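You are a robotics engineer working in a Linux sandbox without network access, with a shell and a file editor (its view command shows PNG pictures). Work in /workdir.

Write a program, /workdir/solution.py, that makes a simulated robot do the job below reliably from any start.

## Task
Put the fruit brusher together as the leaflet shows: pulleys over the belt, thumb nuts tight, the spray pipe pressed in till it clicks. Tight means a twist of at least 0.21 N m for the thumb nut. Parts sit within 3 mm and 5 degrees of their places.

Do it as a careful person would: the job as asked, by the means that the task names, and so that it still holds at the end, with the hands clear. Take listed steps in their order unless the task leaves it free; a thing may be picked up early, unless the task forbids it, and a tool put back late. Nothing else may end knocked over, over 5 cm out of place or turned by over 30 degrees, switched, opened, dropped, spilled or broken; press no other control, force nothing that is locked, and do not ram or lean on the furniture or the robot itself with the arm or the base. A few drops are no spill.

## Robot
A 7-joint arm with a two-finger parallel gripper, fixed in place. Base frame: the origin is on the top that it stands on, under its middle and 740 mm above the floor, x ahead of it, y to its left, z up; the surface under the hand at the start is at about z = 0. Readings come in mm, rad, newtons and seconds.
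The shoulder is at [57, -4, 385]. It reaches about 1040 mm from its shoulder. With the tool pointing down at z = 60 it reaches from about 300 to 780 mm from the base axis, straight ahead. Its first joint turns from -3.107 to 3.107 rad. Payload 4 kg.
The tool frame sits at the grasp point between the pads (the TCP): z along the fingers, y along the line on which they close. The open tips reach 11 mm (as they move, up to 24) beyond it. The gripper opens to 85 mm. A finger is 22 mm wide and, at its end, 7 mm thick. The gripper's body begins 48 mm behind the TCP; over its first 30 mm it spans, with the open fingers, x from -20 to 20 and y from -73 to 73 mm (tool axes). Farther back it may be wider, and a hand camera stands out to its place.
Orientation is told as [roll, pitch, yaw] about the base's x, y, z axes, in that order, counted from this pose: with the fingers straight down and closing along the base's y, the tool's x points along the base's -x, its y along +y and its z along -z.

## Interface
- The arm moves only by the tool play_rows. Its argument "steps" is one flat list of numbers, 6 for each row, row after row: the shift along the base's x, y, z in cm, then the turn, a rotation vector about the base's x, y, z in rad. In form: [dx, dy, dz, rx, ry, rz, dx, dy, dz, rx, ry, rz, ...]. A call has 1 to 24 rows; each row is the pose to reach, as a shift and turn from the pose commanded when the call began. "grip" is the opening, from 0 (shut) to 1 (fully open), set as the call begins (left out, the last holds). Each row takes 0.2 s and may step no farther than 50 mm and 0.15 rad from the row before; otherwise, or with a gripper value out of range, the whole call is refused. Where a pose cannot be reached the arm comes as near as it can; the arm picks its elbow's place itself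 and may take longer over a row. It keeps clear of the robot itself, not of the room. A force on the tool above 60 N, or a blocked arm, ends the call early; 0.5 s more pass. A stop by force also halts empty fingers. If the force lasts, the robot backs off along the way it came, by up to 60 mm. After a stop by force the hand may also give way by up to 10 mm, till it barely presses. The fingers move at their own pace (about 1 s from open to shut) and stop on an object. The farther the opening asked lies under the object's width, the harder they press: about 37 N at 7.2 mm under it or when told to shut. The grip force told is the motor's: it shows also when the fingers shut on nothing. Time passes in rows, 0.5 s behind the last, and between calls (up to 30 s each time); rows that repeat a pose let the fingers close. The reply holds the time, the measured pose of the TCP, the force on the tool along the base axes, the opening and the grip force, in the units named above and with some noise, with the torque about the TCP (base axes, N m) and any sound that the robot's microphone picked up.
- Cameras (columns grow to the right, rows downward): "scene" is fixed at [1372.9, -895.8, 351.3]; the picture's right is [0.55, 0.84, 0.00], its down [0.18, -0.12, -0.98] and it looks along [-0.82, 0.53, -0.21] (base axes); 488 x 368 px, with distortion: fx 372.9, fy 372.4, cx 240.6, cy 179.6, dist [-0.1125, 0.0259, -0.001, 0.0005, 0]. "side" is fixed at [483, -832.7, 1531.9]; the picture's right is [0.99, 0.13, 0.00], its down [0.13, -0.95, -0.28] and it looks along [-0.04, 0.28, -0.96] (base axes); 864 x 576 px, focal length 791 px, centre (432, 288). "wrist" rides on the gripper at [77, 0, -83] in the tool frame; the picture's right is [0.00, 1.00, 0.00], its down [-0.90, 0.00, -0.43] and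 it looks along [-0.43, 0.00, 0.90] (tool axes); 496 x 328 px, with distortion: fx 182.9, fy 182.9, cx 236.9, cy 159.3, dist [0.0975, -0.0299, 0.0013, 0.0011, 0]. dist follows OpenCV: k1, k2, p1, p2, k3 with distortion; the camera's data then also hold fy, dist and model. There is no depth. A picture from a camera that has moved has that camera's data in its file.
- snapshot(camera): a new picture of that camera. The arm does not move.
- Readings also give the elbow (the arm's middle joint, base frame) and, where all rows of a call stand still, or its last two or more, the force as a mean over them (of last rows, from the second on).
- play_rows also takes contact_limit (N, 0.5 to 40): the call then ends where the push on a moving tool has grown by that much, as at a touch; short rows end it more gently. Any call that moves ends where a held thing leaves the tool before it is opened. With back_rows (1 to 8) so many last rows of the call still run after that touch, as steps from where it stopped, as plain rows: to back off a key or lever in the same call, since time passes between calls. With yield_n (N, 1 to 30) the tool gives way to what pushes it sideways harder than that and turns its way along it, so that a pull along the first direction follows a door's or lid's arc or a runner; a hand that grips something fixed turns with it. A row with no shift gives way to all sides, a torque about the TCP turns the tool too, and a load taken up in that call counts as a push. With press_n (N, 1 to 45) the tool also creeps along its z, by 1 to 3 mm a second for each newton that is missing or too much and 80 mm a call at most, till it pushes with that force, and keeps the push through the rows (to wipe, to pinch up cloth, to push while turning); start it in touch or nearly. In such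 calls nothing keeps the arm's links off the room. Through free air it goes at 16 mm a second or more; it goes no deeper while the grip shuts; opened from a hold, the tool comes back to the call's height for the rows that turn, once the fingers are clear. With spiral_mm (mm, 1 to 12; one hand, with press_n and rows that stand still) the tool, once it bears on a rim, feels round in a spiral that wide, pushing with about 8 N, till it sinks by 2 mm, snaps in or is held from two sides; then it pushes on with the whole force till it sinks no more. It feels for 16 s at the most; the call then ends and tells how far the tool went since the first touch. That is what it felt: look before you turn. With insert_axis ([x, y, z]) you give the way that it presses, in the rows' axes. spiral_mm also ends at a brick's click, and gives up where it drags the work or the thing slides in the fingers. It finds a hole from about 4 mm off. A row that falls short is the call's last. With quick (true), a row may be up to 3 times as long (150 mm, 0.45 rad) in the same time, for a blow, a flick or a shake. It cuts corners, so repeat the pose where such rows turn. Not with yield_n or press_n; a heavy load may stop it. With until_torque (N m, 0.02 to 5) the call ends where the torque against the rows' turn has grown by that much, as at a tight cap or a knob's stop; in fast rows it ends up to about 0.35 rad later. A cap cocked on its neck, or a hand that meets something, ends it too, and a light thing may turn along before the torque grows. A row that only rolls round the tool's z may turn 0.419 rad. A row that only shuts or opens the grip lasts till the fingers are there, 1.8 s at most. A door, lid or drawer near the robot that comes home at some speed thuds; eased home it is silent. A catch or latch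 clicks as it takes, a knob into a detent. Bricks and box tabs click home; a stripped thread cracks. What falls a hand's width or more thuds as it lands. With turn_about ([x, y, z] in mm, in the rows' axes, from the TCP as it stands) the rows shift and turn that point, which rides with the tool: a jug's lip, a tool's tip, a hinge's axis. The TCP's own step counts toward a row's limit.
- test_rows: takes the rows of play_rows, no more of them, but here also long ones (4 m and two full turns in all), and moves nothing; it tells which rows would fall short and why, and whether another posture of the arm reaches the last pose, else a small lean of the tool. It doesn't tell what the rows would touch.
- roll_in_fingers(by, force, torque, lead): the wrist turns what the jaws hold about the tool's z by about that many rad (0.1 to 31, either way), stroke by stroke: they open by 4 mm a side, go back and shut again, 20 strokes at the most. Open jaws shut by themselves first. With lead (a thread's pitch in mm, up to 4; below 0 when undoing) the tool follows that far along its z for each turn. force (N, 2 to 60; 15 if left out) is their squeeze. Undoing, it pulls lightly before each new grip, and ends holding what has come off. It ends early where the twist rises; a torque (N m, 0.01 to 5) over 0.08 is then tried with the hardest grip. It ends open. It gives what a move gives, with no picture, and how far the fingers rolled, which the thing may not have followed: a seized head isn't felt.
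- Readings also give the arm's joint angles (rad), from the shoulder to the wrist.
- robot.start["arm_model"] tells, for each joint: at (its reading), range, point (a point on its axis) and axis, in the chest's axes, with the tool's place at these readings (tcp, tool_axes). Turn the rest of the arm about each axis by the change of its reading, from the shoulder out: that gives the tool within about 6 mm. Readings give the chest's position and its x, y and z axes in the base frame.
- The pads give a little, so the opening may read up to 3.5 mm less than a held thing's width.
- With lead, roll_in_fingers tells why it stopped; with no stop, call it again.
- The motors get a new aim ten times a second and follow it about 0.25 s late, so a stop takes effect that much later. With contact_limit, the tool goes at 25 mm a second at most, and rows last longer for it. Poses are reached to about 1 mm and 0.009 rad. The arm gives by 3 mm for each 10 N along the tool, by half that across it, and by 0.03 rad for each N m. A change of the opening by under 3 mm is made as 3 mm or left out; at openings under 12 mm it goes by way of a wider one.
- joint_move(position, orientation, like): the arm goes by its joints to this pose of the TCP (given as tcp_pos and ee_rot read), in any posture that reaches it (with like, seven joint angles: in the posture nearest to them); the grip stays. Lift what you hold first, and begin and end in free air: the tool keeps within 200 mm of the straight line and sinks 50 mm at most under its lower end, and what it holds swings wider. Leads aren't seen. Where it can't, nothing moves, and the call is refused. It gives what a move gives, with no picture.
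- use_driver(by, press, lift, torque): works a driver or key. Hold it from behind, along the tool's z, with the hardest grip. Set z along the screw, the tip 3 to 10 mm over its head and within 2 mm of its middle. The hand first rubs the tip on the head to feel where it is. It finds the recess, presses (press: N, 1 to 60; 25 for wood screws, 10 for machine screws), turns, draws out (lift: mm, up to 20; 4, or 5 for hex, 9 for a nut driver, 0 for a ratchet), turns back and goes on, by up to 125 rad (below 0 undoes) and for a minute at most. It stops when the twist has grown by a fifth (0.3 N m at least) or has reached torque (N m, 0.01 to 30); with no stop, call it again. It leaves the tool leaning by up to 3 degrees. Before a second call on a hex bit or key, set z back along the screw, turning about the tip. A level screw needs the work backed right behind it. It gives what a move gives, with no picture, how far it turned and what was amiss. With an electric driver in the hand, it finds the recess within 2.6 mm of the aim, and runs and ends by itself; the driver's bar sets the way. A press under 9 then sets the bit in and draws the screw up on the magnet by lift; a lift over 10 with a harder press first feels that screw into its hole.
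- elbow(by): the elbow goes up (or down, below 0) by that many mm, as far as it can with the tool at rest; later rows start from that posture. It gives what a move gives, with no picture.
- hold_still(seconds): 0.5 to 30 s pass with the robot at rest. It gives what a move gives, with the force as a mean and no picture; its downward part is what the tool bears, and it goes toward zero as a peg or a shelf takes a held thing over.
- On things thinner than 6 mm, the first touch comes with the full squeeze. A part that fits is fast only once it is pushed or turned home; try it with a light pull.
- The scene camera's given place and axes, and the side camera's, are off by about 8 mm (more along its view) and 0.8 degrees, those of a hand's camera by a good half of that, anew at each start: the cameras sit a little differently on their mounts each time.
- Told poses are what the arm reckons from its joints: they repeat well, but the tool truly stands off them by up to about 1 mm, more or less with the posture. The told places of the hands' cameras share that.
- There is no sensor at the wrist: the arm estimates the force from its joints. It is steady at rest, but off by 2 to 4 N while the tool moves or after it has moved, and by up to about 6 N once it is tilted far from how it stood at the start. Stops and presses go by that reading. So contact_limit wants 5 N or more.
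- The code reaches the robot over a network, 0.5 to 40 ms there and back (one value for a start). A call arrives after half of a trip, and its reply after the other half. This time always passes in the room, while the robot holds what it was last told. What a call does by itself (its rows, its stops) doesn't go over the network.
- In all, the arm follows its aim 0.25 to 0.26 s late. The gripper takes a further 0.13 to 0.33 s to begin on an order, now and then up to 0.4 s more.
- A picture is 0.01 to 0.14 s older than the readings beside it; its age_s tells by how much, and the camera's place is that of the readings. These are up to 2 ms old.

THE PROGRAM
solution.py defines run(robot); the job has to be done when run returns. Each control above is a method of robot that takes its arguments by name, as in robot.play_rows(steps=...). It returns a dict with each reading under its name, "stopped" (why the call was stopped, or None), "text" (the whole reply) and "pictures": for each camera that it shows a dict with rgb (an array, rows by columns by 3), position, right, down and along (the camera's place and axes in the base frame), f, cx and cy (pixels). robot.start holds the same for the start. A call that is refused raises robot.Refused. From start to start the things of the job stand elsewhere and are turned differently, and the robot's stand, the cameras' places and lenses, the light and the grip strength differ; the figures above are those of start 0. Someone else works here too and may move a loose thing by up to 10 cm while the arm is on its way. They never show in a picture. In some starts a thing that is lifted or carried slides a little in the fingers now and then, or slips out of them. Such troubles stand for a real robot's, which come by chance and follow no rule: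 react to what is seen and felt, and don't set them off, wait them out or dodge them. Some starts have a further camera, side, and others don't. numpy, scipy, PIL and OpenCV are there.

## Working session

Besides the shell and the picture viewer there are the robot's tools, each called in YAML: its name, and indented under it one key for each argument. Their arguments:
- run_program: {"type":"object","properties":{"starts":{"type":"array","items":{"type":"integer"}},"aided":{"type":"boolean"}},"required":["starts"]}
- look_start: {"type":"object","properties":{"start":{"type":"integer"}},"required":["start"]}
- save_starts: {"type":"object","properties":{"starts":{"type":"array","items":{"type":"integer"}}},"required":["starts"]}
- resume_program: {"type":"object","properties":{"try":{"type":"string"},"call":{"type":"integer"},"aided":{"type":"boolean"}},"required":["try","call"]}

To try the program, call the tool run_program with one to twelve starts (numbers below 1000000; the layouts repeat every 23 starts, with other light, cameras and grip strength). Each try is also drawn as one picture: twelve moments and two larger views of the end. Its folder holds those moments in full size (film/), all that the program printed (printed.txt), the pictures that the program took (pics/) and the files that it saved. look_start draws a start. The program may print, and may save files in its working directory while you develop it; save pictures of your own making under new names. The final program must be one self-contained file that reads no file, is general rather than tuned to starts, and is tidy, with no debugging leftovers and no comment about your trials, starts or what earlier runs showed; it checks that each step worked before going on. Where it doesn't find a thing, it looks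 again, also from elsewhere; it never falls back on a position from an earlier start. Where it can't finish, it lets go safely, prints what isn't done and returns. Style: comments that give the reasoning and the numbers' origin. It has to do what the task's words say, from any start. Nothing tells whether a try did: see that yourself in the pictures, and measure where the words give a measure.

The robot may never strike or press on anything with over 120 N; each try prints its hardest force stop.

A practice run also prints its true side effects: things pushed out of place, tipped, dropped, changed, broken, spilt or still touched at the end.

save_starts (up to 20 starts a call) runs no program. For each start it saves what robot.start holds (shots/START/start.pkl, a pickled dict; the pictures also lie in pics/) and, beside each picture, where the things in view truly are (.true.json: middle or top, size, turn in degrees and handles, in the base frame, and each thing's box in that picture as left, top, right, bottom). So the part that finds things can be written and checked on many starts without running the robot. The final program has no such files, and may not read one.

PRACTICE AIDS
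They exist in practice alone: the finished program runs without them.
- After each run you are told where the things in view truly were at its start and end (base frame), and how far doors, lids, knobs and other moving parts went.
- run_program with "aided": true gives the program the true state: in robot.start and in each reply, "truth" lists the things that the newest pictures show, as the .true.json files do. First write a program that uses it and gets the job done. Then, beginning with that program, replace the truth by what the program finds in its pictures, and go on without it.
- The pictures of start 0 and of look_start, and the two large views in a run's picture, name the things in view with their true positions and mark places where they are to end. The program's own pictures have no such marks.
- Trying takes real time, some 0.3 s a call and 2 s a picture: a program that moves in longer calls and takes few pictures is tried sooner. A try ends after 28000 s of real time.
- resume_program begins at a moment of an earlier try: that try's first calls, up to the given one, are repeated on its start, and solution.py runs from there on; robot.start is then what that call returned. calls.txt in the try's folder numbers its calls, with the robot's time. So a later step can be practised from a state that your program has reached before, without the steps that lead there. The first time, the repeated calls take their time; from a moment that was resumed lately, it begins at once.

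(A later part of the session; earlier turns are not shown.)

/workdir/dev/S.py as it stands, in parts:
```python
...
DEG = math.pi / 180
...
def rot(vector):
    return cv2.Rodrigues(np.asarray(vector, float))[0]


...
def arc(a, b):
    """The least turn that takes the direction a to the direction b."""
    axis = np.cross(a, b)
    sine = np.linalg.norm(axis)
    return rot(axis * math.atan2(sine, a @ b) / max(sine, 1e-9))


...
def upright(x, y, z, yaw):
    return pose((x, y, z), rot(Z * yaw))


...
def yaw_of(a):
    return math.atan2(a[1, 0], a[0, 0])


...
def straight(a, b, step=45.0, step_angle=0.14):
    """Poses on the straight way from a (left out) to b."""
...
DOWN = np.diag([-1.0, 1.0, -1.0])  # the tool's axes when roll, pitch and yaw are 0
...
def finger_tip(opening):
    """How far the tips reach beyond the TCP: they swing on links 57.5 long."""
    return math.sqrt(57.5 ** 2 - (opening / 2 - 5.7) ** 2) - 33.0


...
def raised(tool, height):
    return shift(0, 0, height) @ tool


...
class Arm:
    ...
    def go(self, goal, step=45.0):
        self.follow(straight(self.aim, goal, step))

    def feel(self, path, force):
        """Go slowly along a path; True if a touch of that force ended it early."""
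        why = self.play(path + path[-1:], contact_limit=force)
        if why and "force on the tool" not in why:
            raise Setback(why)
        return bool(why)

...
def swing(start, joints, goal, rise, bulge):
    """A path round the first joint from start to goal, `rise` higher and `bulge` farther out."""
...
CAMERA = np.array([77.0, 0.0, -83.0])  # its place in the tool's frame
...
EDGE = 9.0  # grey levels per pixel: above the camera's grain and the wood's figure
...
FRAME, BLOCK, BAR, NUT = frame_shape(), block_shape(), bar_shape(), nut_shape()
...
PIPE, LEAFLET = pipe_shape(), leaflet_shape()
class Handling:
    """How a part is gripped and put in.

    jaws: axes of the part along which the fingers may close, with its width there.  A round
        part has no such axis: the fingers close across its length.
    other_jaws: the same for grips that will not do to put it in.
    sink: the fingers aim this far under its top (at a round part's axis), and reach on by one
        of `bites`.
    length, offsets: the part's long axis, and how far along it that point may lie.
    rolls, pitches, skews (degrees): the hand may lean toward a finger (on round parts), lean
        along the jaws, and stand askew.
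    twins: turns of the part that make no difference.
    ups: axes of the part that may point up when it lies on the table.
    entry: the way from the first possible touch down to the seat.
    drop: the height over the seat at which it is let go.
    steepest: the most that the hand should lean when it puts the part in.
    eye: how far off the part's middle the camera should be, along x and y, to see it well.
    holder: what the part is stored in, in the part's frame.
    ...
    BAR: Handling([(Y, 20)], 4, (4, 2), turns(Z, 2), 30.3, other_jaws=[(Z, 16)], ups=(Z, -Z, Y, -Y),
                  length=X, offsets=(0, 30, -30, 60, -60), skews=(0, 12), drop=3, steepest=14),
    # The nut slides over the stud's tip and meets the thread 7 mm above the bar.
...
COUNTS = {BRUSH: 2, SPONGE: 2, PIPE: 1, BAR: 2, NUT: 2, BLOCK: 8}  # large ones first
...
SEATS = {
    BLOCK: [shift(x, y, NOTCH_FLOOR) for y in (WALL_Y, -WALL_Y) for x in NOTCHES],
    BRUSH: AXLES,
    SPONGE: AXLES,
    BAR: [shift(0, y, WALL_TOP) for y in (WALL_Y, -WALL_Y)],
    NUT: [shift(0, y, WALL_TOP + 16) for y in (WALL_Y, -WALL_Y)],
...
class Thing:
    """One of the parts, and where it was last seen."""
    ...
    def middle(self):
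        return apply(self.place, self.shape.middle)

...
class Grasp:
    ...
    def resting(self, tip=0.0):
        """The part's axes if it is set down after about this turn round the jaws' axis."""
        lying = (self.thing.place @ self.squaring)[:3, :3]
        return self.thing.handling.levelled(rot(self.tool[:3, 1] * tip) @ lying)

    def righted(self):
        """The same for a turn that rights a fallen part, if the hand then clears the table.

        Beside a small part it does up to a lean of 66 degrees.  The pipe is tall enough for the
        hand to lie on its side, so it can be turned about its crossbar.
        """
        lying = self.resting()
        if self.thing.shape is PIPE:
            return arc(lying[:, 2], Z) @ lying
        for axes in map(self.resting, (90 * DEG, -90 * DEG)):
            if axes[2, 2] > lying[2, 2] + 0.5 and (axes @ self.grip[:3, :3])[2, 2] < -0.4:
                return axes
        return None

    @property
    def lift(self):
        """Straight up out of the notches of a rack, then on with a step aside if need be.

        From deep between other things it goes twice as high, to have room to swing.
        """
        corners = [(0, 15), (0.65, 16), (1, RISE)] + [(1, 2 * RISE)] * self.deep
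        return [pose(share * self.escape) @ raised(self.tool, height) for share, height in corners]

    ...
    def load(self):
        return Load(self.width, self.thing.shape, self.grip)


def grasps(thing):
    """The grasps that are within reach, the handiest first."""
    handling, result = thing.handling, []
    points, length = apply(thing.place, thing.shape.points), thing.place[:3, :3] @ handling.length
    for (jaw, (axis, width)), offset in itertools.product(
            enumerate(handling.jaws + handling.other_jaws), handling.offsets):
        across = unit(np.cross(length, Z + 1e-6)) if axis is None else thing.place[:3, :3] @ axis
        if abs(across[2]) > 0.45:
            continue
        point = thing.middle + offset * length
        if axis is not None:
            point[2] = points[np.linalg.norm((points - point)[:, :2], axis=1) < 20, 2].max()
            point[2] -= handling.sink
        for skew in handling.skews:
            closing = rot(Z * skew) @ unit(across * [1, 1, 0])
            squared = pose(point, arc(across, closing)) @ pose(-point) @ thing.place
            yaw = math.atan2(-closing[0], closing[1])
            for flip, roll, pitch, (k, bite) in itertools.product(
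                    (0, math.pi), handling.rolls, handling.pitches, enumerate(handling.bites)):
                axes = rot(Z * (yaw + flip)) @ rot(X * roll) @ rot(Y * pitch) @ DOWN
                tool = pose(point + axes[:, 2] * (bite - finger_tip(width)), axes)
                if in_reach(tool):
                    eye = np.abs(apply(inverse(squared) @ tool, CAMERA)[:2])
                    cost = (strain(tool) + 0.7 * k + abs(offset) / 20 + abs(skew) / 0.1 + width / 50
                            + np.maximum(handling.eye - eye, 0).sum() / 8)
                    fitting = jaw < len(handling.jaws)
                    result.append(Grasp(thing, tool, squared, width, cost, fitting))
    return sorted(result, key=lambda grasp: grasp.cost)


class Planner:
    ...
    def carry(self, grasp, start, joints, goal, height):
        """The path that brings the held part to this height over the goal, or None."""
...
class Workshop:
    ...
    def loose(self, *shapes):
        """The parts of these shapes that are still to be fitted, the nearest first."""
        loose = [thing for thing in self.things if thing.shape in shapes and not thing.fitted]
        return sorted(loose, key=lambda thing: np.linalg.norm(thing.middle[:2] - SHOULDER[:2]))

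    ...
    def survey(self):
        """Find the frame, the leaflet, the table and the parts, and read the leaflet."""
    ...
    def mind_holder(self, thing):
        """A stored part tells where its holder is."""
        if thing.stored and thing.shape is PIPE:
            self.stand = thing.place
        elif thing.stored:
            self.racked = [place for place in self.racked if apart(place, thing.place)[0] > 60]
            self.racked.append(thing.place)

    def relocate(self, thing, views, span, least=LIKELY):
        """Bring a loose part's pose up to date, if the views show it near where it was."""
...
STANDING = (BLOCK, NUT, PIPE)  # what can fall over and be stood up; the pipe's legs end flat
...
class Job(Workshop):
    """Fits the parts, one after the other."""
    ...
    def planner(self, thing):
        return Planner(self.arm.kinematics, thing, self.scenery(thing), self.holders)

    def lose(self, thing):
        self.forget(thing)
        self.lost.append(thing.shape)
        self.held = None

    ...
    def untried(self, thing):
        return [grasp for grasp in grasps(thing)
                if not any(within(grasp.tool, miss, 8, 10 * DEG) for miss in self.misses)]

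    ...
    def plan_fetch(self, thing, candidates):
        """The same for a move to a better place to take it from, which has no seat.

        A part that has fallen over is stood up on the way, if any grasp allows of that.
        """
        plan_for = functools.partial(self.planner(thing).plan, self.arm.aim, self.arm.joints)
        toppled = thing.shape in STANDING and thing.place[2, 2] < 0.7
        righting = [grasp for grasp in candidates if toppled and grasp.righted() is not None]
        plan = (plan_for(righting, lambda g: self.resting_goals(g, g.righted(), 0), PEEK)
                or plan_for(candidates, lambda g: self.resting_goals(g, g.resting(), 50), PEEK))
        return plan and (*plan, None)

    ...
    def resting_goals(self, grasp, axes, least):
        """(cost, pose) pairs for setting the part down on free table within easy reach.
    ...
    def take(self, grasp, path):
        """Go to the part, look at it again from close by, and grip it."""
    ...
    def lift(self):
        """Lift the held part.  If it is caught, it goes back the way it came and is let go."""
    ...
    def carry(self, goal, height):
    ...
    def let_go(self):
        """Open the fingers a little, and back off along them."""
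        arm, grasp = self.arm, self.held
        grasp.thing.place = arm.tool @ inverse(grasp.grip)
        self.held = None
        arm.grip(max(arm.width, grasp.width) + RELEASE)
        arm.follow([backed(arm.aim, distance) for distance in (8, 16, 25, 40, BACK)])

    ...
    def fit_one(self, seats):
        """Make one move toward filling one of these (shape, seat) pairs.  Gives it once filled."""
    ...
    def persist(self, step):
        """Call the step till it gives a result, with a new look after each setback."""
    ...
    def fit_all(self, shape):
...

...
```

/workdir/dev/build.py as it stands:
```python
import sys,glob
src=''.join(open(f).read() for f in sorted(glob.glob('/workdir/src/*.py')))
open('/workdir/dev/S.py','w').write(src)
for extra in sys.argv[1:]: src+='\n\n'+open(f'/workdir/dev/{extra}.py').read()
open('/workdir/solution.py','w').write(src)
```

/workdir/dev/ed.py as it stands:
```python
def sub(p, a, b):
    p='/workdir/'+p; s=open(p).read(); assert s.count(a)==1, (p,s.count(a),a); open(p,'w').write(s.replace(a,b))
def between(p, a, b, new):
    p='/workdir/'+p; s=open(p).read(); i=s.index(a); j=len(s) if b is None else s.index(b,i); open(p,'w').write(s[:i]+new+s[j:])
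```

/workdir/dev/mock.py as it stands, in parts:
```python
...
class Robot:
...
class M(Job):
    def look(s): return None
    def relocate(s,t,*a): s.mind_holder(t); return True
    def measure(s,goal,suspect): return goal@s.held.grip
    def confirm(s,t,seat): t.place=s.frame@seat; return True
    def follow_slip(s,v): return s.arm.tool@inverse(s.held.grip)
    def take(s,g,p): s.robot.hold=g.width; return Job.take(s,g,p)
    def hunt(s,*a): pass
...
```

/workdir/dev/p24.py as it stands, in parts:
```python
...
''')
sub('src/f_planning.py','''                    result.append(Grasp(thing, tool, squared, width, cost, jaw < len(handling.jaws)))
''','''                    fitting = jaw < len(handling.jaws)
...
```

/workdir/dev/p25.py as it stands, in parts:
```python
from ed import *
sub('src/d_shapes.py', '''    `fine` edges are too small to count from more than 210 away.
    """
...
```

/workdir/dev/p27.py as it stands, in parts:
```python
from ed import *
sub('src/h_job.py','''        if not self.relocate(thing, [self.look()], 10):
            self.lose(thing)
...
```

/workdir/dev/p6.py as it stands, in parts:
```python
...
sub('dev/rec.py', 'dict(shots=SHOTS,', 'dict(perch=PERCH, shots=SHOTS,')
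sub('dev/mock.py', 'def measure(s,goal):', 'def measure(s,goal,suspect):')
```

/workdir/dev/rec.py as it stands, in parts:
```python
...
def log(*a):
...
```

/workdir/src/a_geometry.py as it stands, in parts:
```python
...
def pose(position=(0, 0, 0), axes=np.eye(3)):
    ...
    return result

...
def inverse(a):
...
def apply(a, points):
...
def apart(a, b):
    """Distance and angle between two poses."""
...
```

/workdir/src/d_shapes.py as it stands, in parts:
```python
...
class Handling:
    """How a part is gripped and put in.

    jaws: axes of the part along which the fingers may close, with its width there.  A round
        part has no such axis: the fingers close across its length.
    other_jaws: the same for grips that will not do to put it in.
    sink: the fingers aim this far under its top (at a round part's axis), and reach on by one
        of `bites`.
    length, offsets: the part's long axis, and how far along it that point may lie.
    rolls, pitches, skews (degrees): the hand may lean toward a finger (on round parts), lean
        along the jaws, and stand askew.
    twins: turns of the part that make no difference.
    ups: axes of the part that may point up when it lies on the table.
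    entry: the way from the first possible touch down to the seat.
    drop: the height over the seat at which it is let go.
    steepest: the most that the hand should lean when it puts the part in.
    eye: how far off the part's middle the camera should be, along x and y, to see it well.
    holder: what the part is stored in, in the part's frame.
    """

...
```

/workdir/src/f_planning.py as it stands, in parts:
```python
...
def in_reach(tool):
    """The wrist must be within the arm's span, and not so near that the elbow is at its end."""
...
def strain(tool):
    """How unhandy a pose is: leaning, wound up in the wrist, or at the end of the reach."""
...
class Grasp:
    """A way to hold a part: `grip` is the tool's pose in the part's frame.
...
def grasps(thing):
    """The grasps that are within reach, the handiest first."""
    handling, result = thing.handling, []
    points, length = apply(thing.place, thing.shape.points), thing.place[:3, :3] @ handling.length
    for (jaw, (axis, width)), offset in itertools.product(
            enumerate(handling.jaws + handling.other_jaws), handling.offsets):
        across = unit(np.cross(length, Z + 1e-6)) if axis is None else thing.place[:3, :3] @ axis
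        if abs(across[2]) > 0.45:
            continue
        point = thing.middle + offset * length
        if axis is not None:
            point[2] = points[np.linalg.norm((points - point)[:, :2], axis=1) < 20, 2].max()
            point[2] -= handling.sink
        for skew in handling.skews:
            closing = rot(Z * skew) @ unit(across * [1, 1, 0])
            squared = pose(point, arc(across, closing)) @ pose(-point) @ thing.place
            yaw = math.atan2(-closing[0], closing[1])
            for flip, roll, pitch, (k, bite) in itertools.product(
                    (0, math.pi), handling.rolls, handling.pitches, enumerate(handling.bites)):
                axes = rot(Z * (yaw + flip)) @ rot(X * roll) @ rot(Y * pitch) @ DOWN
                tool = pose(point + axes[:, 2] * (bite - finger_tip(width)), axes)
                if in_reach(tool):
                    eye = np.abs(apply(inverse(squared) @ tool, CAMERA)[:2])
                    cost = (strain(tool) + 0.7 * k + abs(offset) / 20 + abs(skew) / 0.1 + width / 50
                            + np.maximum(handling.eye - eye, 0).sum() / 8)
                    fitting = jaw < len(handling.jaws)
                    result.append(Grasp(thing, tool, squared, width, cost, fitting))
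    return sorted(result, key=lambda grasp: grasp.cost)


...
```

View /workdir/v/a.png

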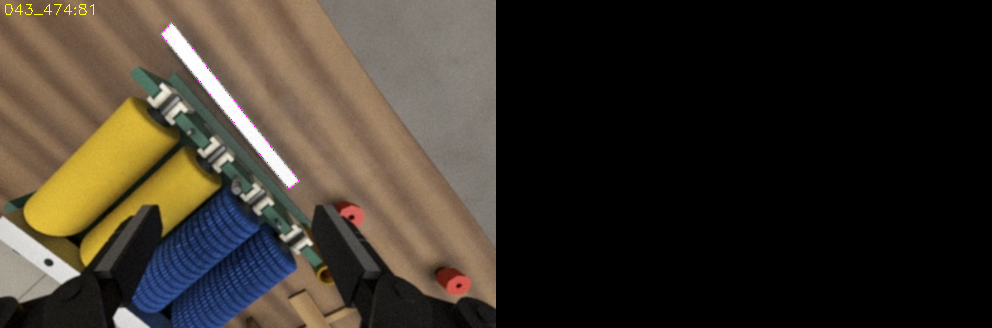

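```bash
cd /workdir/dev; cat > p28.py <<'EOF'
from ed import *
sub('src/d_shapes.py','''    length, offsets: the part's long axis, and how far along it that point may lie.
''','''    length, offsets: the part's long axis, and how far along it that point may lie.  Beyond 60
        the part may droop, so such a grip only serves to fetch it.
''')
sub('src/d_shapes.py','''                  length=X, offsets=(0, 30, -30, 60, -60), skews=(0, 12), drop=3, steepest=14),''',
'''                  length=X, offsets=(0, 30, -30, 60, -60, 95, -95), skews=(0, 12), drop=3,
                  steepest=14),''')
sub('src/f_planning.py','''fitting = jaw < len(handling.jaws)
''','''fitting = jaw < len(handling.jaws) and abs(offset) <= 60
''')
between('src/f_planning.py','''        Beside a small part it does up''','''        for axes in map(self.resting''','''        Beside a small part it does up to a lean of 66 degrees.  The pipe is tall enough for the
        hand to lie on its side, so it can be turned about its crossbar.  A bar on its edge is let
        go at a tilt: past atan(16 / 20) = 39 degrees it falls onto its face by itself.
        """
        lying = self.resting()
        if self.thing.shape is PIPE:
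            return arc(lying[:, 2], Z) @ lying
        if self.thing.shape is BAR:
            outward = np.cross(self.thing.middle, Z) @ lying[:, 0]
            tilt = rot(lying[:, 0] * math.copysign(50 * DEG, outward))
            return tilt @ lying if abs(lying[2, 2]) < 0.7 else None
''')
sub('src/h_job.py','''        toppled = thing.shape in STANDING and thing.place[2, 2] < 0.7
''','''        toppled = thing.shape in STANDING + (BAR,) and thing.place[2, 2] < 0.7
''')
sub('dev/mock.py','''    def relocate(s,t,*a): s.mind_holder(t); return True
''','''    def relocate(s,t,*a):
        if t.shape is BAR and .2<abs(t.place[2,2])<.9:
            assert abs(t.place[2,2])>.7; print('TIP',end=' '); t.place=upright(*t.middle[:2],0,yaw_of(t.place))
        s.mind_holder(t); return True
''')
EOF
python p28.py; python build.py rec r_job; python - <<'EOF'
from S import *
v=rot(X*0)@(-Z)
m=np.array([500,0,0.]); ax=Y
o=np.cross(m,Z)@ax; print(rot(ax*math.copysign(50*DEG,o))@v)
EOF
cat > m6.py <<'EOF'
from mock import *
from D import load
W=pickle.load(open('worlds.pkl','rb')); SH={s.name:s for s in COUNTS}
r=load('/workdir/runs/043_start474'); path=[k for k in W if int(k.split('start')[-1])%23==474%23][0]
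j=M(Robot(W[path][3])); j.W=W[path]; j.survey(); j.frame=r['frame']; j.things=[]
for n,p,f in r['things']:
    t=Thing(SH[n],p); t.fitted=f; j.things.append(t)
j.persist(lambda: j.fit_one([(BAR,SEATS[BAR][1])])); print('ok')
EOF
python m6.py; (timeout 500 python m2.py clamp 1 14 > a0.txt & timeout 500 python m2.py clamp 0 14 > a1.txt; wait); cat a0.txt a1.txt; cat r_drop.py r_job.py
```

```text
[ 0.76604444  0.         -0.64278761]
! no clamp bar can be found and reached ! no clamp bar can be found and reached ! no clamp bar can be found and reached ! no clamp bar can be found and reached clamp 1 [ 297. -177.] CL803/26>26 CL663/0>50 TIP cl685/0>0 ok 10
clamp 1 [-60.   2.] ! no clamp bar can be found and reached ! no clamp bar can be found and reached ! no clamp bar can be found and reached ! no clamp bar can be found and reached GIVEUP 15
clamp 1 [-130.  -40.] CL454/13>51k TIP cl654/0>0 ok 4
clamp 1 [ 165. -117.] CL633/0>50 TIP cl671/0>0 ok 3
clamp 1 [-204. -204.] CL553/13>51 TIP cl658/0>0 ok 2
clamp 1 [238. 146.] CL173/39>39k CL359/13>51 TIP cl385/0>0 ok 18
clamp 1 [ 221. -116.] CL676/0>50 TIP cl659/0>0 ok 3
clamp 1 [-51.  19.] ! no clamp bar can be found and reached ! no clamp bar can be found and reached ! no clamp bar can be found and reached ! no clamp bar can be found and reached GIVEUP 17
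clamp 1 [277. 124.] CL685/0>50 TIP cl692/0>0 ok 2
clamp 1 [ 215. -168.] CL698/13>51 TIP cl643/0>0 ok 3
clamp 1 [ 126. -161.] CL635/0>50 TIP cl701/0>0 ok 3
clamp 1 [242.  38.] CL671/0>50 TIP cl671/0>0 ok 2
clamp 1 [224.  80.] CL706/13>51 TIP cl479/0>0 ok 2
clamp 1 [-123.   14.] ! no clamp bar can be found and reached ! no clamp bar can be found and reached ! no clamp bar can be found and reached ! no clamp bar can be found and reached GIVEUP 11
clamp 0 [207. 162.] cl679/0>0 ok 0
clamp 0 [240.  -2.] cl630/0>0 ok 0
clamp 0 [328. 192.] cl729/0>0 ok 0
clamp 0 [  81. -203.] cl703/0>0 ok 0
clamp 0 [-108. -174.] cl560/0>0 ok 0
clamp 0 [ 196. -139.] cl670/0>0 ok 0
clamp 0 [292. -79.] cl667/0>0 ok 0
clamp 0 [ 85. 168.] cl573/13>13 ok 0
clamp 0 [327. 178.] cl723/13>13 ok 0
clamp 0 [189. -58.] cl546/0>0 ok 0
clamp 0 [240. 192.] cl610/0>0 ok 0
clamp 0 [213. -29.] cl641/0>0 ok 0
clamp 0 [ 280. -123.] cl728/0>0 ok 0
clamp 0 [-38. 170.] cl351/13>13 ok 0
# development: let parts fall over the frame, to practise the recovery
_carry = Job.carry
DROP = {}
def _carry2(self, goal, height):
    g = self.held; kind = 'roller' if 'roller' in g.thing.shape.name else g.thing.shape.name
    if not DROP:
        DROP['rng'] = rng = np.random.default_rng(int(np.asarray(self.robot.start['pictures']['wrist']['rgb']).sum()))
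        DROP.update({'bearing block': rng.integers(3, 9), 'roller': rng.integers(1, 5), 'clamp bar': rng.integers(1, 3), 'thumb nut': rng.integers(1, 3), 'spray pipe': 1})
    if apart(goal, self.frame)[0] < 230 and goal[2, 3] > 40:
        DROP[kind] -= 1
        if DROP[kind] == 0:
            path = self.planner(g.thing).carry(g, self.arm.aim, self.arm.joints, goal, height)
            if path:
                d = max(1, DROP['rng'].uniform(-25, 130))
                path = [t for a, b in zip([self.arm.aim] + path, path) for t in straight(a, b, 20)]
                ds = np.array([np.linalg.norm(((t @ inverse(g.grip))[:3, 3] - goal[:3, 3])[:2]) for t in path])
                k = len(path) - 1 if d == 1 else int(np.argmax(ds < d))
                self.arm.follow(path[:k + 1])
                log('FORCED DROP', kind, rel(self.frame, self.arm.tool @ inverse(g.grip)))
                self.arm.grip(min(85, g.width + 16)); self.arm.play([self.arm.aim] * 3); self.arm.grip(0)
                raise Dropped('forced')
    return _carry(self, goal, height)
Job.carry = _carry2
_run, _jinit, JOBS = run, Job.__init__, []
def _j(self, robot): JOBS.append(self); _jinit(self, robot)
Job.__init__ = _j
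def run(robot):
    try: _run(robot); log('END', JOBS[0].report())
    finally: dump(JOBS[0])Traceback (most recent call last):
  File "/workdir/dev/m6.py", line 8, in <module>
    j.persist(lambda: j.fit_one([(BAR,SEATS[BAR][1])])); print('ok')
    ~~~~~~~~~^^^^^^^^^^^^^^^^^^^^^^^^^^^^^^^^^^^^^^^^^^
  File "/workdir/dev/S.py", line 2416, in persist
    raise GiveUp(trouble)
S.GiveUp: no clamp bar can be found and reached
```

```bash
cd /workdir/dev; cat > p29.py <<'EOF'
from ed import *
sub('src/d_shapes.py','''offsets=(0, 30, -30, 60, -60, 95, -95), skews=(0, 12), drop=3,
                  steepest=14),''','''offsets=(0, 30, -30, 60, -60, 103, -103), rolls=(0, 20), skews=(0, 12),
                  drop=3, steepest=14),''')
sub('src/d_shapes.py','''    rolls, pitches, skews (degrees): the hand may lean toward a finger (on round parts), lean
        along the jaws, and stand askew.
''','''    rolls, pitches, skews (degrees): the hand may lean toward a finger, lean along the jaws, and
        stand askew.
''')
between('src/f_planning.py','''        for skew in handling.skews:
''','''    return sorted(result''','''        for skew, roll in itertools.product(handling.skews, handling.rolls):
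            facing = rot(Z * (math.atan2(-across[0], across[1]) + skew)) @ rot(X * roll)
            closing = across if axis is None else facing[:, 1]
            squared = pose(point, arc(across, closing)) @ pose(-point) @ thing.place
            price = apart(squared, thing.place)[1] / 0.1 + abs(offset) / 20 + width / 50
            fitting = jaw < len(handling.jaws) and abs(offset) <= 60
            for flip, pitch, (k, bite) in itertools.product(
                    (0, math.pi), handling.pitches, enumerate(handling.bites)):
                axes = facing @ rot(Z * flip) @ rot(Y * pitch) @ DOWN
                tool = pose(point + axes[:, 2] * (bite - finger_tip(width)), axes)
                if in_reach(tool):
                    eye = np.abs(apply(inverse(squared) @ tool, CAMERA)[:2])
                    blind = np.maximum(handling.eye - eye, 0).sum() / 8
                    cost = price + strain(tool) + 0.7 * k + blind
                    result.append(Grasp(thing, tool, squared, width, cost, fitting))
''')
EOF
python p29.py; python build.py rec r_job; sed -n 1,88p ../src/a_geometry.py | grep -n -A12 "def arc"; python m6.py; (timeout 500 python m2.py clamp 1 30 > a0.txt & timeout 500 python m2.py clamp 0 60 > a1.txt; wait); cat a0.txt a1.txt | sed 's/! no clamp bar can be found and reached //g' | grep -v "] cl[0-9]*/[0-9>]* ok"
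```

```text
60:def arc(a, b):
61-    """The least turn that takes the direction a to the direction b."""
62-    axis = np.cross(a, b)
63-    sine = np.linalg.norm(axis)
64-    return rot(axis * math.atan2(sine, a @ b) / max(sine, 1e-9))
65-
66-
67-def pose(position=(0, 0, 0), axes=np.eye(3)):
68-    result = np.eye(4)
69-    result[:3, :3], result[:3, 3] = axes, position
70-    return result
71-
72-
CL698/20>50k TIP cl692/0>0 ok
clamp 1 [ 297. -177.] CL803/26>26 CL663/0>50 TIP cl685/0>0 ok 11
clamp 1 [-60.   2.] GIVEUP 33
clamp 1 [-130.  -40.] CL456/13>51k TIP cl654/0>0 ok 5
clamp 1 [ 165. -117.] CL633/0>50 TIP cl671/0>0 ok 3
clamp 1 [-204. -204.] CL553/13>51 TIP cl658/0>0 ok 3
clamp 1 [238. 146.] CL171/26>26k CL356/0>50 TIP cl393/0>0 ok 16
clamp 1 [ 221. -116.] CL676/0>50 TIP cl659/0>0 ok 3
clamp 1 [-51.  19.] GIVEUP 35
clamp 1 [277. 124.] CL685/0>50 TIP cl692/0>0 ok 3
clamp 1 [ 215. -168.] CL698/13>51 TIP cl643/0>0 ok 4
clamp 1 [ 126. -161.] CL635/0>50 TIP cl701/0>0 ok 3
clamp 1 [242.  38.] CL671/0>50 TIP cl671/0>0 ok 3
clamp 1 [224.  80.] CL706/13>51 TIP cl479/0>0 ok 2
clamp 1 [-123.   14.] GIVEUP 25
clamp 1 [192.  94.] CL548/0>50 TIP cl622/0>0 ok 4
clamp 1 [-232.  185.] GIVEUP 35
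clamp 1 [225. -68.] CL669/0>50 TIP cl682/0>0 ok 3
clamp 1 [-93.  42.] GIVEUP 13
clamp 1 [ 311. -114.] CL762/13>51 TIP cl663/0>0 ok 4
clamp 1 [ -38. -148.] CL544/13>51 TIP cl708/13>13 ok 3
clamp 1 [ 298. -172.] CL829/24>51k TIP cl679/0>0 ok 3
clamp 1 [302. 180.] CL177/24>51k TIP cl467/0>0 ok 7
clamp 1 [228. 173.] CL599/0>50 TIP cl614/0>0 ok 3
clamp 1 [-252.  -81.] CL379/0>50 TIP cl631/0>0 ok 4
clamp 1 [ 122. -171.] CL639/0>50 TIP cl633/0>0 ok 3
clamp 1 [-56. -36.] GIVEUP 33
clamp 1 [-107. -182.] CL567/0>50 TIP cl697/0>0 ok 3
clamp 1 [274.  55.] CL697/0>50 TIP cl649/0>0 ok 3
clamp 1 [295.  45.] CL781/20>50k TIP cl689/0>0 ok 2
clamp 1 [-239.  193.] GIVEUP 8
clamp 0 [ 256. -141.] CL811/20>0k cl681/0>0 ok 2
clamp 0 [ 230. -176.] CL791/26>26 cl681/0>0 ok 2
clamp 0 [164. 139.] CL640/0>0 cl680/0>0 ok 3
clamp 0 [51. 25.] GIVEUP 15
clamp 0 [ 274. -184.] CL821/20>0k cl657/0>0 ok 1
clamp 0 [68. 48.] CL663/0>0k cl673/0>0 ok 5
clamp 0 [-10. -54.] GIVEUP 12
clamp 0 [313. -18.] CL813/26>26 cl657/0>0 ok 2
clamp 0 [ 43. -27.] GIVEUP 18
clamp 0 [164.  43.] CL681/0>0 cl694/0>0 ok 3
clamp 0 [140. 131.] CL217/26>26 cl337/0>0 ok 3
clamp 0 [50.  8.] GIVEUP 15
clamp 0 [248. 174.] CL619/0>0 cl649/0>0 ok 3
clamp 0 [ 45. 156.] CL553/0>0 cl645/0>0 ok 3
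```

```bash
cd /workdir/dev; (timeout 570 python mock.py 0 12 > m0.txt & timeout 570 python mock.py 12 24 > m1.txt; wait); cat m0.txt m1.txt | python -c "
import sys,re
for l in sys.stdin: print(l.split(':')[0], ' '.join(re.findall(r'(?:CL|cl|SLIDE|GIVEUP|!)\S*',l)), l[l.find('The fr'):][:60].strip())"
```

```text
L 12 cl509/0>0 cl668/0>0 The fruit brusher is put toget | sim 841 cpu 25 ease 1 [1.75
L 14 SLIDE SLIDE cl668/0>0 CL866/39>39 cl669/0>0 The fruit brusher is put toget | sim 904 cpu 38 ease 6 [2.1
L 0 SLIDE SLIDE cl658/0>0 CL829/26>26 cl657/0>0 The fruit brusher is put toget | sim 870 cpu 27 ease 2 [1.85
L 1 cl608/0>0 CL807/26>26 cl660/0>0 The fruit brusher is put toget | sim 819 cpu 28 ease 1 [1.16
L 2 SLIDE SLIDE cl584/0>0 cl726/0>0 The fruit brusher is put toget | sim 881 cpu 30 ease 2 [1.07
L 9 cl504/0>0 cl678/0>0 The fruit brusher is put toget | sim 808 cpu 25 ease 1 [1.74
L 15 SLIDE SLIDE cl602/0>0 CL799/26>26 cl710/0>0 The fruit brusher is put toget | sim 893 cpu 31 ease 3 [0.93
L 18 cl570/0>0 cl675/0>0 The fruit brusher is put toget | sim 799 cpu 19 ease 2 [1.99
L 20 cl560/0>0 cl768/13>13 The fruit brusher is put toget | sim 804 cpu 51 ease 1 [1.27
L 21 SLIDE SLIDE cl624/0>0 CL815/26>26 cl694/0>0 The fruit brusher is put toget | sim 884 cpu 88 ease 2 [1.32
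L 10 cl624/0>0 cl737/13>13 The fruit brusher is put toget | sim 795 cpu 30 ease 1 [0.87
L 11 cl552/0>0 cl776/13>13 The fruit brusher is put toget | sim 808 cpu 54 ease 1 [2.18
L 13 cl598/0>0 CL791/26>26 cl669/0>0 The fruit brusher is put toget | sim 811 cpu 26 ease 1 [1.77
L 16 cl434/0>0 cl662/0>0 The fruit brusher is put toget | sim 795 cpu 36 ease 1 [1.04
L 17 cl587/0>0 cl778/13>13 The fruit brusher is put toget | sim 821 cpu 56 ease 1 [1.56
L 19 cl522/0>0 cl696/0>0 The fruit brusher is put toget | sim 798 cpu 36 ease 1 [1.74
L 3 cl621/0>0 cl705/0>0 The fruit brusher is put toget | sim 785 cpu 72 ease 2 [1.25
L 4 cl692/0>0 CL492/20>0k cl654/0>0 The fruit brusher is put toget | sim 819 cpu 25 ease 1 [1.4
L 5 cl549/0>0 cl714/0>0 The fruit brusher is put toget | sim 793 cpu 33 ease 1 [1.75
L 6 cl452/13>13 CL835/39>39 cl660/0>0 The fruit brusher is put toget | sim 832 cpu 61 ease 2 [2.37
L 7 CL584/20>0k cl673/0>0 CL800/26>26 cl685/13>13 The fruit brusher is put toget | sim 840 cpu 32 ease 1 [1.16
L 8 cl536/0>0 cl688/0>0 The fruit brusher is put toget | sim 794 cpu 25 ease 1 [1.29
L 22 cl502/0>0 CL823/26>26k cl643/0>0 The fruit brusher is put toget | sim 791 cpu 33 ease 1 [1.64
L 9 cl505/0>0 cl679/0>0 The fruit brusher is put toget | sim 808 cpu 27 ease 1 [1.73
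```

```bash
cd /workdir/dev; cat > r_tip.py <<'EOF'
# development: lay a bar on its edge, to practise righting it
def _assemble(self):
    self.survey()
    thing = self.loose(BAR)[0]
    def goals(g):
        lying = g.resting(); outward = np.cross(thing.middle, Z) @ lying[:, 0]
        axes = rot(lying[:, 0] * math.copysign(72 * DEG, outward)) @ lying
        return [(c, raised(p, 30)) for c, p in self.resting_goals(g, axes, 0)]
    plan = self.planner(thing).plan(self.arm.aim, self.arm.joints, [g for g in self.untried(thing) if g.fitting], goals, 0)
    if plan:
        grasp, path, goal = plan
        self.take(grasp, path); self.lift(); self.carry(goal, 0); self.let_go(); self.lose(thing)
        log('LAID ON EDGE')
    self.fit_all(BAR)
Job.assemble = _assemble
EOF
python build.py rec r_tip r_job
```

```text
(no output)
```

run_program:
  starts: [303,306,311,317]
  aided: true

```text
start 303: the program ran to its end; ended at 139 s after 83 calls; force stops 0; side effects: none; picture: runs/044_start303/film.png
truly, at the start (base frame, mm): bearing block middle [634.0, 285.0, 15.0], turned 119.0 degrees; bearing block middle [780.0, 224.0, 15.0], turned -152.0 degrees; bearing block middle [715.0, 284.0, 15.0], turned 18.0 degrees; bearing block middle [720.0, 17.0, 15.0], turned 54.0 degrees; bearing block middle [439.0, 297.0, 15.0], turned 131.0 degrees; bearing block middle [851.0, 144.0, 15.0], turned 110.0 degrees; bearing block middle [681.0, 229.0, 15.0], turned 153.0 degrees; bearing block middle [603.0, 326.0, 15.0], turned 75.0 degrees; brush roller middle [283.0, -113.0, 33.0], turned 51.0 degrees; brush roller middle [184.0, -234.0, 33.0], turned 51.0 degrees; sponge roller middle [333.0, -53.0, 33.0], turned 51.0 degrees; sponge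 roller middle [233.0, -174.0, 33.0], turned 51.0 degrees; clamp bar middle [542.0, -65.0, 8.0], turned -136.0 degrees; clamp bar middle [743.0, 116.0, 8.0], turned 43.0 degrees; thumb nut middle [520.0, -175.0, 12.0], turned 130.0 degrees; thumb nut middle [411.0, -214.0, 12.0], turned 55.0 degrees
truly, at the end (base frame, mm): bearing block middle [634.0, 285.0, 15.0], turned 119.0 degrees; bearing block middle [780.0, 224.0, 15.0], turned -152.0 degrees; bearing block middle [715.0, 284.0, 15.0], turned 18.0 degrees; bearing block middle [720.0, 17.0, 15.0], turned 54.0 degrees; bearing block middle [439.0, 297.0, 15.0], turned 131.0 degrees; bearing block middle [851.0, 144.0, 15.0], turned 110.0 degrees; bearing block middle [681.0, 229.0, 15.0], turned 153.0 degrees; bearing block middle [603.0, 326.0, 15.0], turned 75.0 degrees; brush roller middle [283.0, -113.0, 33.0], turned 51.0 degrees; brush roller middle [184.0, -234.0, 33.0], turned 51.0 degrees; sponge roller middle [333.0, -53.0, 33.0], turned 51.0 degrees; sponge roller middle [233.0, -174.0, 33.0], turned 51.0 degrees; clamp bar middle [551.0, 28.0, 83.0], turned 45.0 degrees; clamp bar middle [432.0, 148.0, 83.0], turned 45.0 degrees; thumb nut middle [520.0, -175.0, 12.0], turned 130.0 degrees; thumb nut middle [411.0, -214.0, 12.0], turned 55.0 degrees
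Not fitted: brush roller (2 of 2), sponge roller (2 of 2), spray pipe (1 of 1), thumb nut (2 of 2), bearing block (8 of 8)

start 306: the program ran to its end; ended at 113 s after 68 calls; force stops 0; side effects: none; picture: runs/044_start306/film.png
truly, at the start (base frame, mm): bearing block middle [735.0, 220.0, 15.0], turned -176.0 degrees; bearing block middle [775.0, 33.0, 15.0], turned 157.0 degrees; bearing block middle [655.0, 368.0, 15.0], turned 15.0 degrees; bearing block middle [503.0, 380.0, 15.0], turned 58.0 degrees; bearing block middle [717.0, 471.0, 15.0], turned -26.0 degrees; bearing block middle [729.0, 374.0, 15.0], turned 168.0 degrees; bearing block middle [426.0, 276.0, 15.0], turned 143.0 degrees; bearing block middle [630.0, 297.0, 15.0], turned 109.0 degrees; brush roller middle [379.0, -93.0, 33.0], turned 40.0 degrees; brush roller middle [260.0, -194.0, 33.0], turned 40.0 degrees; sponge roller middle [438.0, -43.0, 33.0], turned 40.0 degrees; sponge roller middle [320.0, -144.0, 33.0], turned 40.0 degrees; clamp bar middle [637.0, 27.0, 8.0], turned 48.0 degrees; clamp bar middle [848.0, 181.0, 8.0], turned 32.0 degrees; thumb nut middle [394.0, -289.0, 12.0], turned 78.0 degrees; thumb nut middle [546.0, -162.0, 12.0], turned 171.0 degrees
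truly, at the end (base frame, mm): bearing block middle [735.0, 220.0, 15.0], turned -176.0 degrees; bearing block middle [775.0, 33.0, 15.0], turned 157.0 degrees; bearing block middle [655.0, 368.0, 15.0], turned 15.0 degrees; bearing block middle [503.0, 380.0, 15.0], turned 58.0 degrees; bearing block middle [717.0, 471.0, 15.0], turned -26.0 degrees; bearing block middle [729.0, 374.0, 15.0], turned 168.0 degrees; bearing block middle [426.0, 276.0, 15.0], turned 143.0 degrees; bearing block middle [630.0, 297.0, 15.0], turned 109.0 degrees; brush roller middle [379.0, -93.0, 33.0], turned 40.0 degrees; brush roller middle [260.0, -194.0, 33.0], turned 40.0 degrees; sponge roller middle [438.0, -43.0, 33.0], turned 40.0 degrees; sponge roller middle [320.0, -144.0, 33.0], turned 40.0 degrees; clamp bar middle [501.0, 219.0, 83.0], turned 45.0 degrees; clamp bar middle [622.0, 100.0, 83.0], turned 45.0 degrees; thumb nut middle [394.0, -289.0, 12.0], turned 78.0 degrees; thumb nut middle [546.0, -162.0, 12.0], turned 171.0 degrees
Not fitted: brush roller (2 of 2), sponge roller (2 of 2), spray pipe (1 of 1), thumb nut (2 of 2), bearing block (8 of 8)

start 311: the program ran to its end; ended at 140 s after 80 calls; force stops 0; side effects: none; picture: runs/044_start311/film.png
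truly, at the start (base frame, mm): bearing block middle [199.0, 425.0, 15.0], turned -153.0 degrees; bearing block middle [248.0, 295.0, 15.0], turned -175.0 degrees; bearing block middle [127.0, 433.0, 15.0], turned 0.0 degrees; bearing block middle [201.0, 286.0, 15.0], turned 143.0 degrees; bearing block middle [-31.0, 425.0, 15.0], turned 164.0 degrees; bearing block middle [152.0, 119.0, 15.0], turned 150.0 degrees; bearing block middle [417.0, 477.0, 15.0], turned 86.0 degrees; bearing block middle [-30.0, 240.0, 15.0], turned 18.0 degrees; brush roller middle [727.0, 284.0, 33.0], turned 178.0 degrees; brush roller middle [883.0, 278.0, 33.0], turned 178.0 degrees; sponge roller middle [650.0, 287.0, 33.0], turned 178.0 degrees; sponge roller middle [805.0, 281.0, 33.0], turned 178.0 degrees; clamp bar middle [446.0, 545.0, 8.0], turned 165.0 degrees; clamp bar middle [206.0, 488.0, 8.0], turned -177.0 degrees; thumb nut middle [676.0, 472.0, 12.0], turned 124.0 degrees; thumb nut middle [592.0, 481.0, 12.0], turned -67.0 degrees
truly, at the end (base frame, mm): bearing block middle [199.0, 425.0, 15.0], turned -153.0 degrees; bearing block middle [248.0, 295.0, 15.0], turned -175.0 degrees; bearing block middle [127.0, 433.0, 15.0], turned 0.0 degrees; bearing block middle [201.0, 286.0, 15.0], turned 143.0 degrees; bearing block middle [-31.0, 425.0, 15.0], turned 164.0 degrees; bearing block middle [152.0, 119.0, 15.0], turned 150.0 degrees; bearing block middle [417.0, 477.0, 15.0], turned 86.0 degrees; bearing block middle [-30.0, 240.0, 15.0], turned 18.0 degrees; brush roller middle [727.0, 284.0, 33.0], turned 178.0 degrees; brush roller middle [883.0, 278.0, 33.0], turned 178.0 degrees; sponge roller middle [650.0, 287.0, 33.0], turned 178.0 degrees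; sponge roller middle [805.0, 281.0, 33.0], turned 178.0 degrees; clamp bar middle [440.0, 420.0, 83.0], turned 180.0 degrees; clamp bar middle [439.0, 250.0, 83.0], turned 180.0 degrees; thumb nut middle [676.0, 472.0, 12.0], turned 124.0 degrees; thumb nut middle [592.0, 481.0, 12.0], turned -67.0 degrees
Not fitted: brush roller (2 of 2), sponge roller (2 of 2), spray pipe (1 of 1), thumb nut (2 of 2), bearing block (8 of 8)

start 317: the program ran to its end; ended at 112 s after 68 calls; force stops 0; side effects: none; picture: runs/044_start317/film.png
truly, at the start (base frame, mm): bearing block middle [756.0, -280.0, 15.0], turned 142.0 degrees; bearing block middle [936.0, -399.0, 15.0], turned -11.0 degrees; bearing block middle [613.0, -73.0, 15.0], turned 156.0 degrees; bearing block middle [563.0, -68.0, 15.0], turned 38.0 degrees; bearing block middle [664.0, -146.0, 15.0], turned 3.0 degrees; bearing block middle [756.0, -330.0, 15.0], turned -57.0 degrees; bearing block middle [742.0, -222.0, 15.0], turned -41.0 degrees; bearing block middle [459.0, -79.0, 15.0], turned 91.0 degrees; brush roller middle [154.0, -253.0, 33.0], turned 4.0 degrees; brush roller middle [-2.0, -263.0, 33.0], turned 4.0 degrees; sponge roller middle [232.0, -248.0, 33.0], turned 4.0 degrees; sponge roller middle [76.0, -258.0, 33.0], turned 4.0 degrees; clamp bar middle [406.0, -453.0, 8.0], turned 4.0 degrees; clamp bar middle [633.0, -358.0, 8.0], turned 71.0 degrees; thumb nut middle [492.0, -395.0, 12.0], turned 140.0 degrees; thumb nut middle [135.0, -453.0, 12.0], turned 68.0 degrees
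truly, at the end (base frame, mm): bearing block middle [756.0, -280.0, 15.0], turned 142.0 degrees; bearing block middle [936.0, -399.0, 15.0], turned -11.0 degrees; bearing block middle [613.0, -73.0, 15.0], turned 156.0 degrees; bearing block middle [563.0, -68.0, 15.0], turned 38.0 degrees; bearing block middle [664.0, -146.0, 15.0], turned 3.0 degrees; bearing block middle [756.0, -330.0, 15.0], turned -57.0 degrees; bearing block middle [742.0, -222.0, 15.0], turned -41.0 degrees; bearing block middle [459.0, -79.0, 15.0], turned 91.0 degrees; brush roller middle [154.0, -253.0, 33.0], turned 4.0 degrees; brush roller middle [-2.0, -263.0, 33.0], turned 4.0 degrees; sponge roller middle [232.0, -248.0, 33.0], turned 4.0 degrees; sponge roller middle [76.0, -258.0, 33.0], turned 4.0 degrees; clamp bar middle [459.0, -150.0, 83.0], turned 0.0 degrees; clamp bar middle [461.0, -320.0, 83.0], turned -180.0 degrees; thumb nut middle [492.0, -395.0, 12.0], turned 140.0 degrees; thumb nut middle [135.0, -453.0, 12.0], turned 68.0 degrees
Not fitted: brush roller (2 of 2), sponge roller (2 of 2), spray pipe (1 of 1), thumb nut (2 of 2), bearing block (8 of 8)
```

```bash
cd /workdir; for s in 303 306 311 317; do echo == $s; cut -c1-170 runs/044_start$s/log.txt | grep -v "frame\|inspect"; done
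```

```text
== 303
53s c36 v16   reloc spray pipe 0.72 [ -4.1 -10.3   0.    0.   -0.    0.4]
60s c38 v17   reloc bearing block 0.87 [ 0.3  0.1  0.6 -0.   0.  -0.5]
60s c38 v17 survey [490.5  87.6  -0.4] [ 4.3 -1.6 -6.4] (1409.998779296875, 717.4998779296875) ['b', 'b', 's', 's'] 17
60s c38 v17 PLAN clamp bar at [741.9 115.2   7.6] up 1 r692 lean 0>0 w20/38  to [ 0. 85. 75.] q3 0.5
66s c41 v18   reloc clamp bar 1.00 [ 0.1 -0.1  0.1 -0.   0.   0. ]
77s c47 v19   held 0.93 [-0.5 -0.1  0.5 -0.   0.2 -0.1] slid 0.93 [-0.7 -0.   0.7 -0.   0.3 -0.1] 
81s c49 v19   insert 0 [-0.1  0.2 -1.5] [2.3, 1.1, -2.0] 
84s c52 v20 PLAN clamp bar at [541.1 -65.8   8.1] up 1 r492 lean 20>0 w20/40 skew to ('table', array([617.8, 214.8,   3. ])) q3 0.5
90s c55 v21   reloc clamp bar 0.91 [ 0.4  0.  -0.2  0.  -0.  -0.2]
101s c61 v22   held 0.48 [ 0.5  0.9 -0.5 -0.   0.  -0.1] slid 0.68 [-1.5  1.5 -4.  -0.   2.2  0.2] SLID
107s c66 v23   reloc clamp bar 1.00 [ 0.5  7.3 -0.  -0.  -0.  -4.3]
107s c66 v23 PLAN clamp bar at [612.2 210.3   8. ] up 1 r591 lean 0>0 w20/38  to [  0. -85.  75.] q3 0.0
116s c70 v24   reloc clamp bar 1.00 [-0.2  0.1 -0.2  0.   0.  -0. ]
128s c76 v25   held 0.93 [ 0.3 -0.  -0.5  0.   0.2 -0.1] slid 0.93 [ 0.5 -0.  -0.7  0.   0.1 -0.1] 
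131s c78 v25   insert 0 [-0.1 -0.3 -1.8] [1.0, -0.4, 0.6] 
136s c83 v26 END Not fitted: brush roller (2 of 2), sponge roller (2 of 2), spray pipe (1 of 1), thumb nut (2 of 2), bearing block (8 of 8)
== 306
51s c36 v16   reloc sponge roller 0.79 [-1.2  0.3 -1.1 -0.  -0.  -0.2]
57s c38 v17   reloc spray pipe 0.66 [ 0.7 -3.1 -0.7 -0.   0.  -0.1]
57s c38 v17 survey [561.6 160.3  -0.2] [ 2.8 -2.4  4.2] (1408.8123779296875, 715.7405395507812) ['b', 'b', 's', 's'] 17
57s c38 v17 PLAN clamp bar at [636.5  28.7   8. ] up 1 r557 lean 0>0 w20/28  to [ 0. 85. 75.] q3 -0.5
70s c41 v18   reloc clamp bar 1.00 [ 0.  -0.6 -0.   0.  -0.  -0.1]
80s c47 v19   held 0.89 [-0.1 -0.3  0.4 -0.   0.  -0.3] slid 0.90 [-0.1 -0.3  0.4 -0.   0.  -0.3] 
84s c49 v19   insert 0 [-0.5  0.3 -1.9] [-0.1, 0.2, 0.0] 
87s c52 v20 PLAN clamp bar at [847.2 181.8   7.8] up 1 r775 lean 13>13 w20/38  to [  0. -85.  75.] q3 -0.5
90s c55 v21   reloc clamp bar 1.00 [-0.3  0.3  0.2 -0.   0.   0.1]
102s c61 v22   held 0.84 [-0.3  0.4  1.1 -0.   0.4 -0.1] slid 0.85 [-0.5  0.5  1.6  0.   0.5 -0.1] 
106s c63 v22   insert 0 [-0.6  0.1 -1.9] [-0.6, 1.7, 0.8] 
111s c68 v23 END Not fitted: brush roller (2 of 2), sponge roller (2 of 2), spray pipe (1 of 1), thumb nut (2 of 2), bearing block (8 of 8)
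== 311
47s c34 v15 survey [439.7 334.7  -0.7] [-0.6  2.5 -0.3] (1239.9998779296875, 714.9999389648438) ['b', 'b', 's', 's'] 17
63s c37 v16   reloc clamp bar 1.00 [-0.4 -0.5 -0.1  0.  -0.   0. ]
79s c44 v16 LAID ON EDGE
89s c49 v18 PLAN clamp bar at [259.3 482.9   7.2] up 1 r522 lean 0>0 w20/38  to [ 0. 85. 75.] q3 -0.4
98s c53 v19   reloc clamp bar 0.97 [ 0.1 -0.2  0.4 -0.  -0.  -0. ]
108s c59 v20   held 0.89 [ 0.6 -0.8 -0.1 -0.   0.  -0.1] slid 0.89 [ 0.6 -0.8 -0.   0.  -0.  -0.1] 
112s c61 v20   insert 0 [-0.6  0.2 -1.4] [-0.3, 0.4, -2.9] 
115s c64 v21 PLAN clamp bar at [445.5 544.5   7.4] up 1 r667 lean 0>0 w20/38  to [  0. -85.  75.] q3 0.8
119s c67 v22   reloc clamp bar 1.00 [ 0.6 -0.   0.5 -0.  -0.  -0. ]
128s c73 v23   held 0.88 [-0.8 -0.4 -0.   0.  -0.1  0.1] slid 0.89 [-0.9 -0.4 -0.1  0.  -0.1  0.1] 
132s c75 v23   insert 0 [ 0.4 -0.3 -1.9] [0.0, 0.0, -1.4] 
137s c80 v24 END Not fitted: brush roller (2 of 2), sponge roller (2 of 2), spray pipe (1 of 1), thumb nut (2 of 2), bearing block (8 of 8)
== 317
56s c36 v16   reloc bearing block 0.74 [-0.1 -0.1  0.1 -0.  -0.  -0.1]
59s c38 v17   reloc bearing block 0.67 [-0.2  0.   0.1 -0.  -0.  -0.1]
59s c38 v17 survey [ 460.1 -234.1   -0.3] [-1.6  1.6  4. ] (1407.5001220703125, 714.9998168945312) ['b', 'b', 's', 's'] 17
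59s c38 v17 PLAN clamp bar at [ 406.5 -452.6    7.8] up 1 r570 lean 0>0 w20/38  to [ 0. 85. 75.] q3 -0.4
67s c41 v18   reloc clamp bar 1.00 [ 0.2 -0.   0.2  0.  -0.  -0.1]
77s c47 v19   held 0.91 [-0.1 -0.2  0.  -0.  -0.4 -0.2] slid 0.92 [-0.1 -0.2 -0.1 -0.  -0.5 -0.2] 
81s c49 v19   insert 0 [-0.2 -0.3 -2. ] [-0.4, 0.4, -0.5] 
84s c52 v20 PLAN clamp bar at [ 633.  -357.2    7.9] up 1 r675 lean 0>0 w20/33  to [  0. -85.  75.] q3 -0.5
90s c55 v21   reloc clamp bar 1.00 [ 0.   0.4  0.1  0.   0.  -0. ]
101s c61 v22   held 0.90 [-0.7 -0.   0.3  0.   0.3 -0.1] slid 0.91 [-0.9 -0.   0.5  0.   0.4 -0.1] 
105s c63 v22   insert 0 [ 0.3  0.3 -1.3] [0.0, 1.6, -0.8] 
110s c68 v23 END Not fitted: brush roller (2 of 2), sponge roller (2 of 2), spray pipe (1 of 1), thumb nut (2 of 2), bearing block (8 of 8)
```

```bash
cd /workdir/dev; cat > p30.py <<'EOF'
from ed import *
sub('src/f_planning.py','''            price = apart(squared, thing.place)[1] / 0.1 + abs(offset) / 20 + width / 50
''','''            # Squaring a part is less sure where it has to tilt than where it only has to swing.
            squaring = apart(squared, thing.place)[1] + 2 * abs(closing[2] - across[2])
            price = squaring / 0.1 + abs(offset) / 20 + width / 50
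''')
EOF
python p30.py
cat > r_tip.py <<'EOF'
# development: lay a bar on its edge, to practise righting it
def _assemble(self):
    self.survey()
    for angle, up in ((62, 6), (66, 10), (58, 4), (70, 12), (62, 14), (64, 8)):
        if any(abs(t.place[2, 2]) < .5 for t in self.loose(BAR)): break
        for thing in self.loose(BAR):
            def goals(g):
                lying = g.resting(); outward = np.cross(thing.middle, Z) @ lying[:, 0]
                axes = rot(lying[:, 0] * math.copysign(angle * DEG, outward)) @ lying
                return [(c, raised(p, up + 12)) for c, p in self.resting_goals(g, axes, 0)]
            plan = self.planner(thing).plan(self.arm.aim, self.arm.joints, [g for g in self.untried(thing) if g.fitting], goals, 0)
            if plan:
                grasp, path, goal = plan
                self.take(grasp, path); self.lift(); self.carry(goal, 0)
                self.arm.feel(straight(self.arm.aim, raised(self.arm.aim, -30), 2), 6); self.arm.go(raised(self.arm.aim, 4))
                self.let_go(); self.lose(thing); self.hunt(self.lost.pop())
                log('LAID', angle, [t.place[2, 2].round(1) for t in self.loose(BAR)])
                break
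    self.fit_all(BAR)
Job.assemble = _assemble
EOF
python build.py rec r_tip r_job; (timeout 570 python mock.py 17 18 > m0.txt & timeout 570 python mock.py 20 21 > m1.txt; wait); cat m0.txt m1.txt; python m6.py
```

```text
L 4: be481/0>0 be633/0>0 be640/0>0 be660/0>0 be662/0>0 be710/13>13 be751/13>13 BE797/26>26 be652/0>0 br260/10>0 br275/10>35 sp256/20>35 sp286/0>35 cl692/0>0 CL430/0>0 cl654/0>0 th411/0>0 th492/0>0 sp774/25>25 The fruit brusher is put toget | sim 820 cpu 27 ease 1 [1.4  1.39 0.61 2.43 1.08 1.85 2.44]
L 7: be458/0>0 be584/0>0 be641/26>26 be699/0>0 be710/0>0 be712/13>13 be763/13>13 BE802/26>26 be654/0>0 sp306/0>0 sp388/0>35 br289/0>35 br341/0>35 CL509/13>13 cl654/0>0 CL800/26>26 cl685/13>13 th442/0>0 th512/0>0 sp880/33>33 The fruit brusher is put toget | sim 839 cpu 30 ease 2 [1.23 1.44 1.2  2.39 2.28 1.67 2.32]
CL698/20>50k TIP cl692/0>0 ok
```

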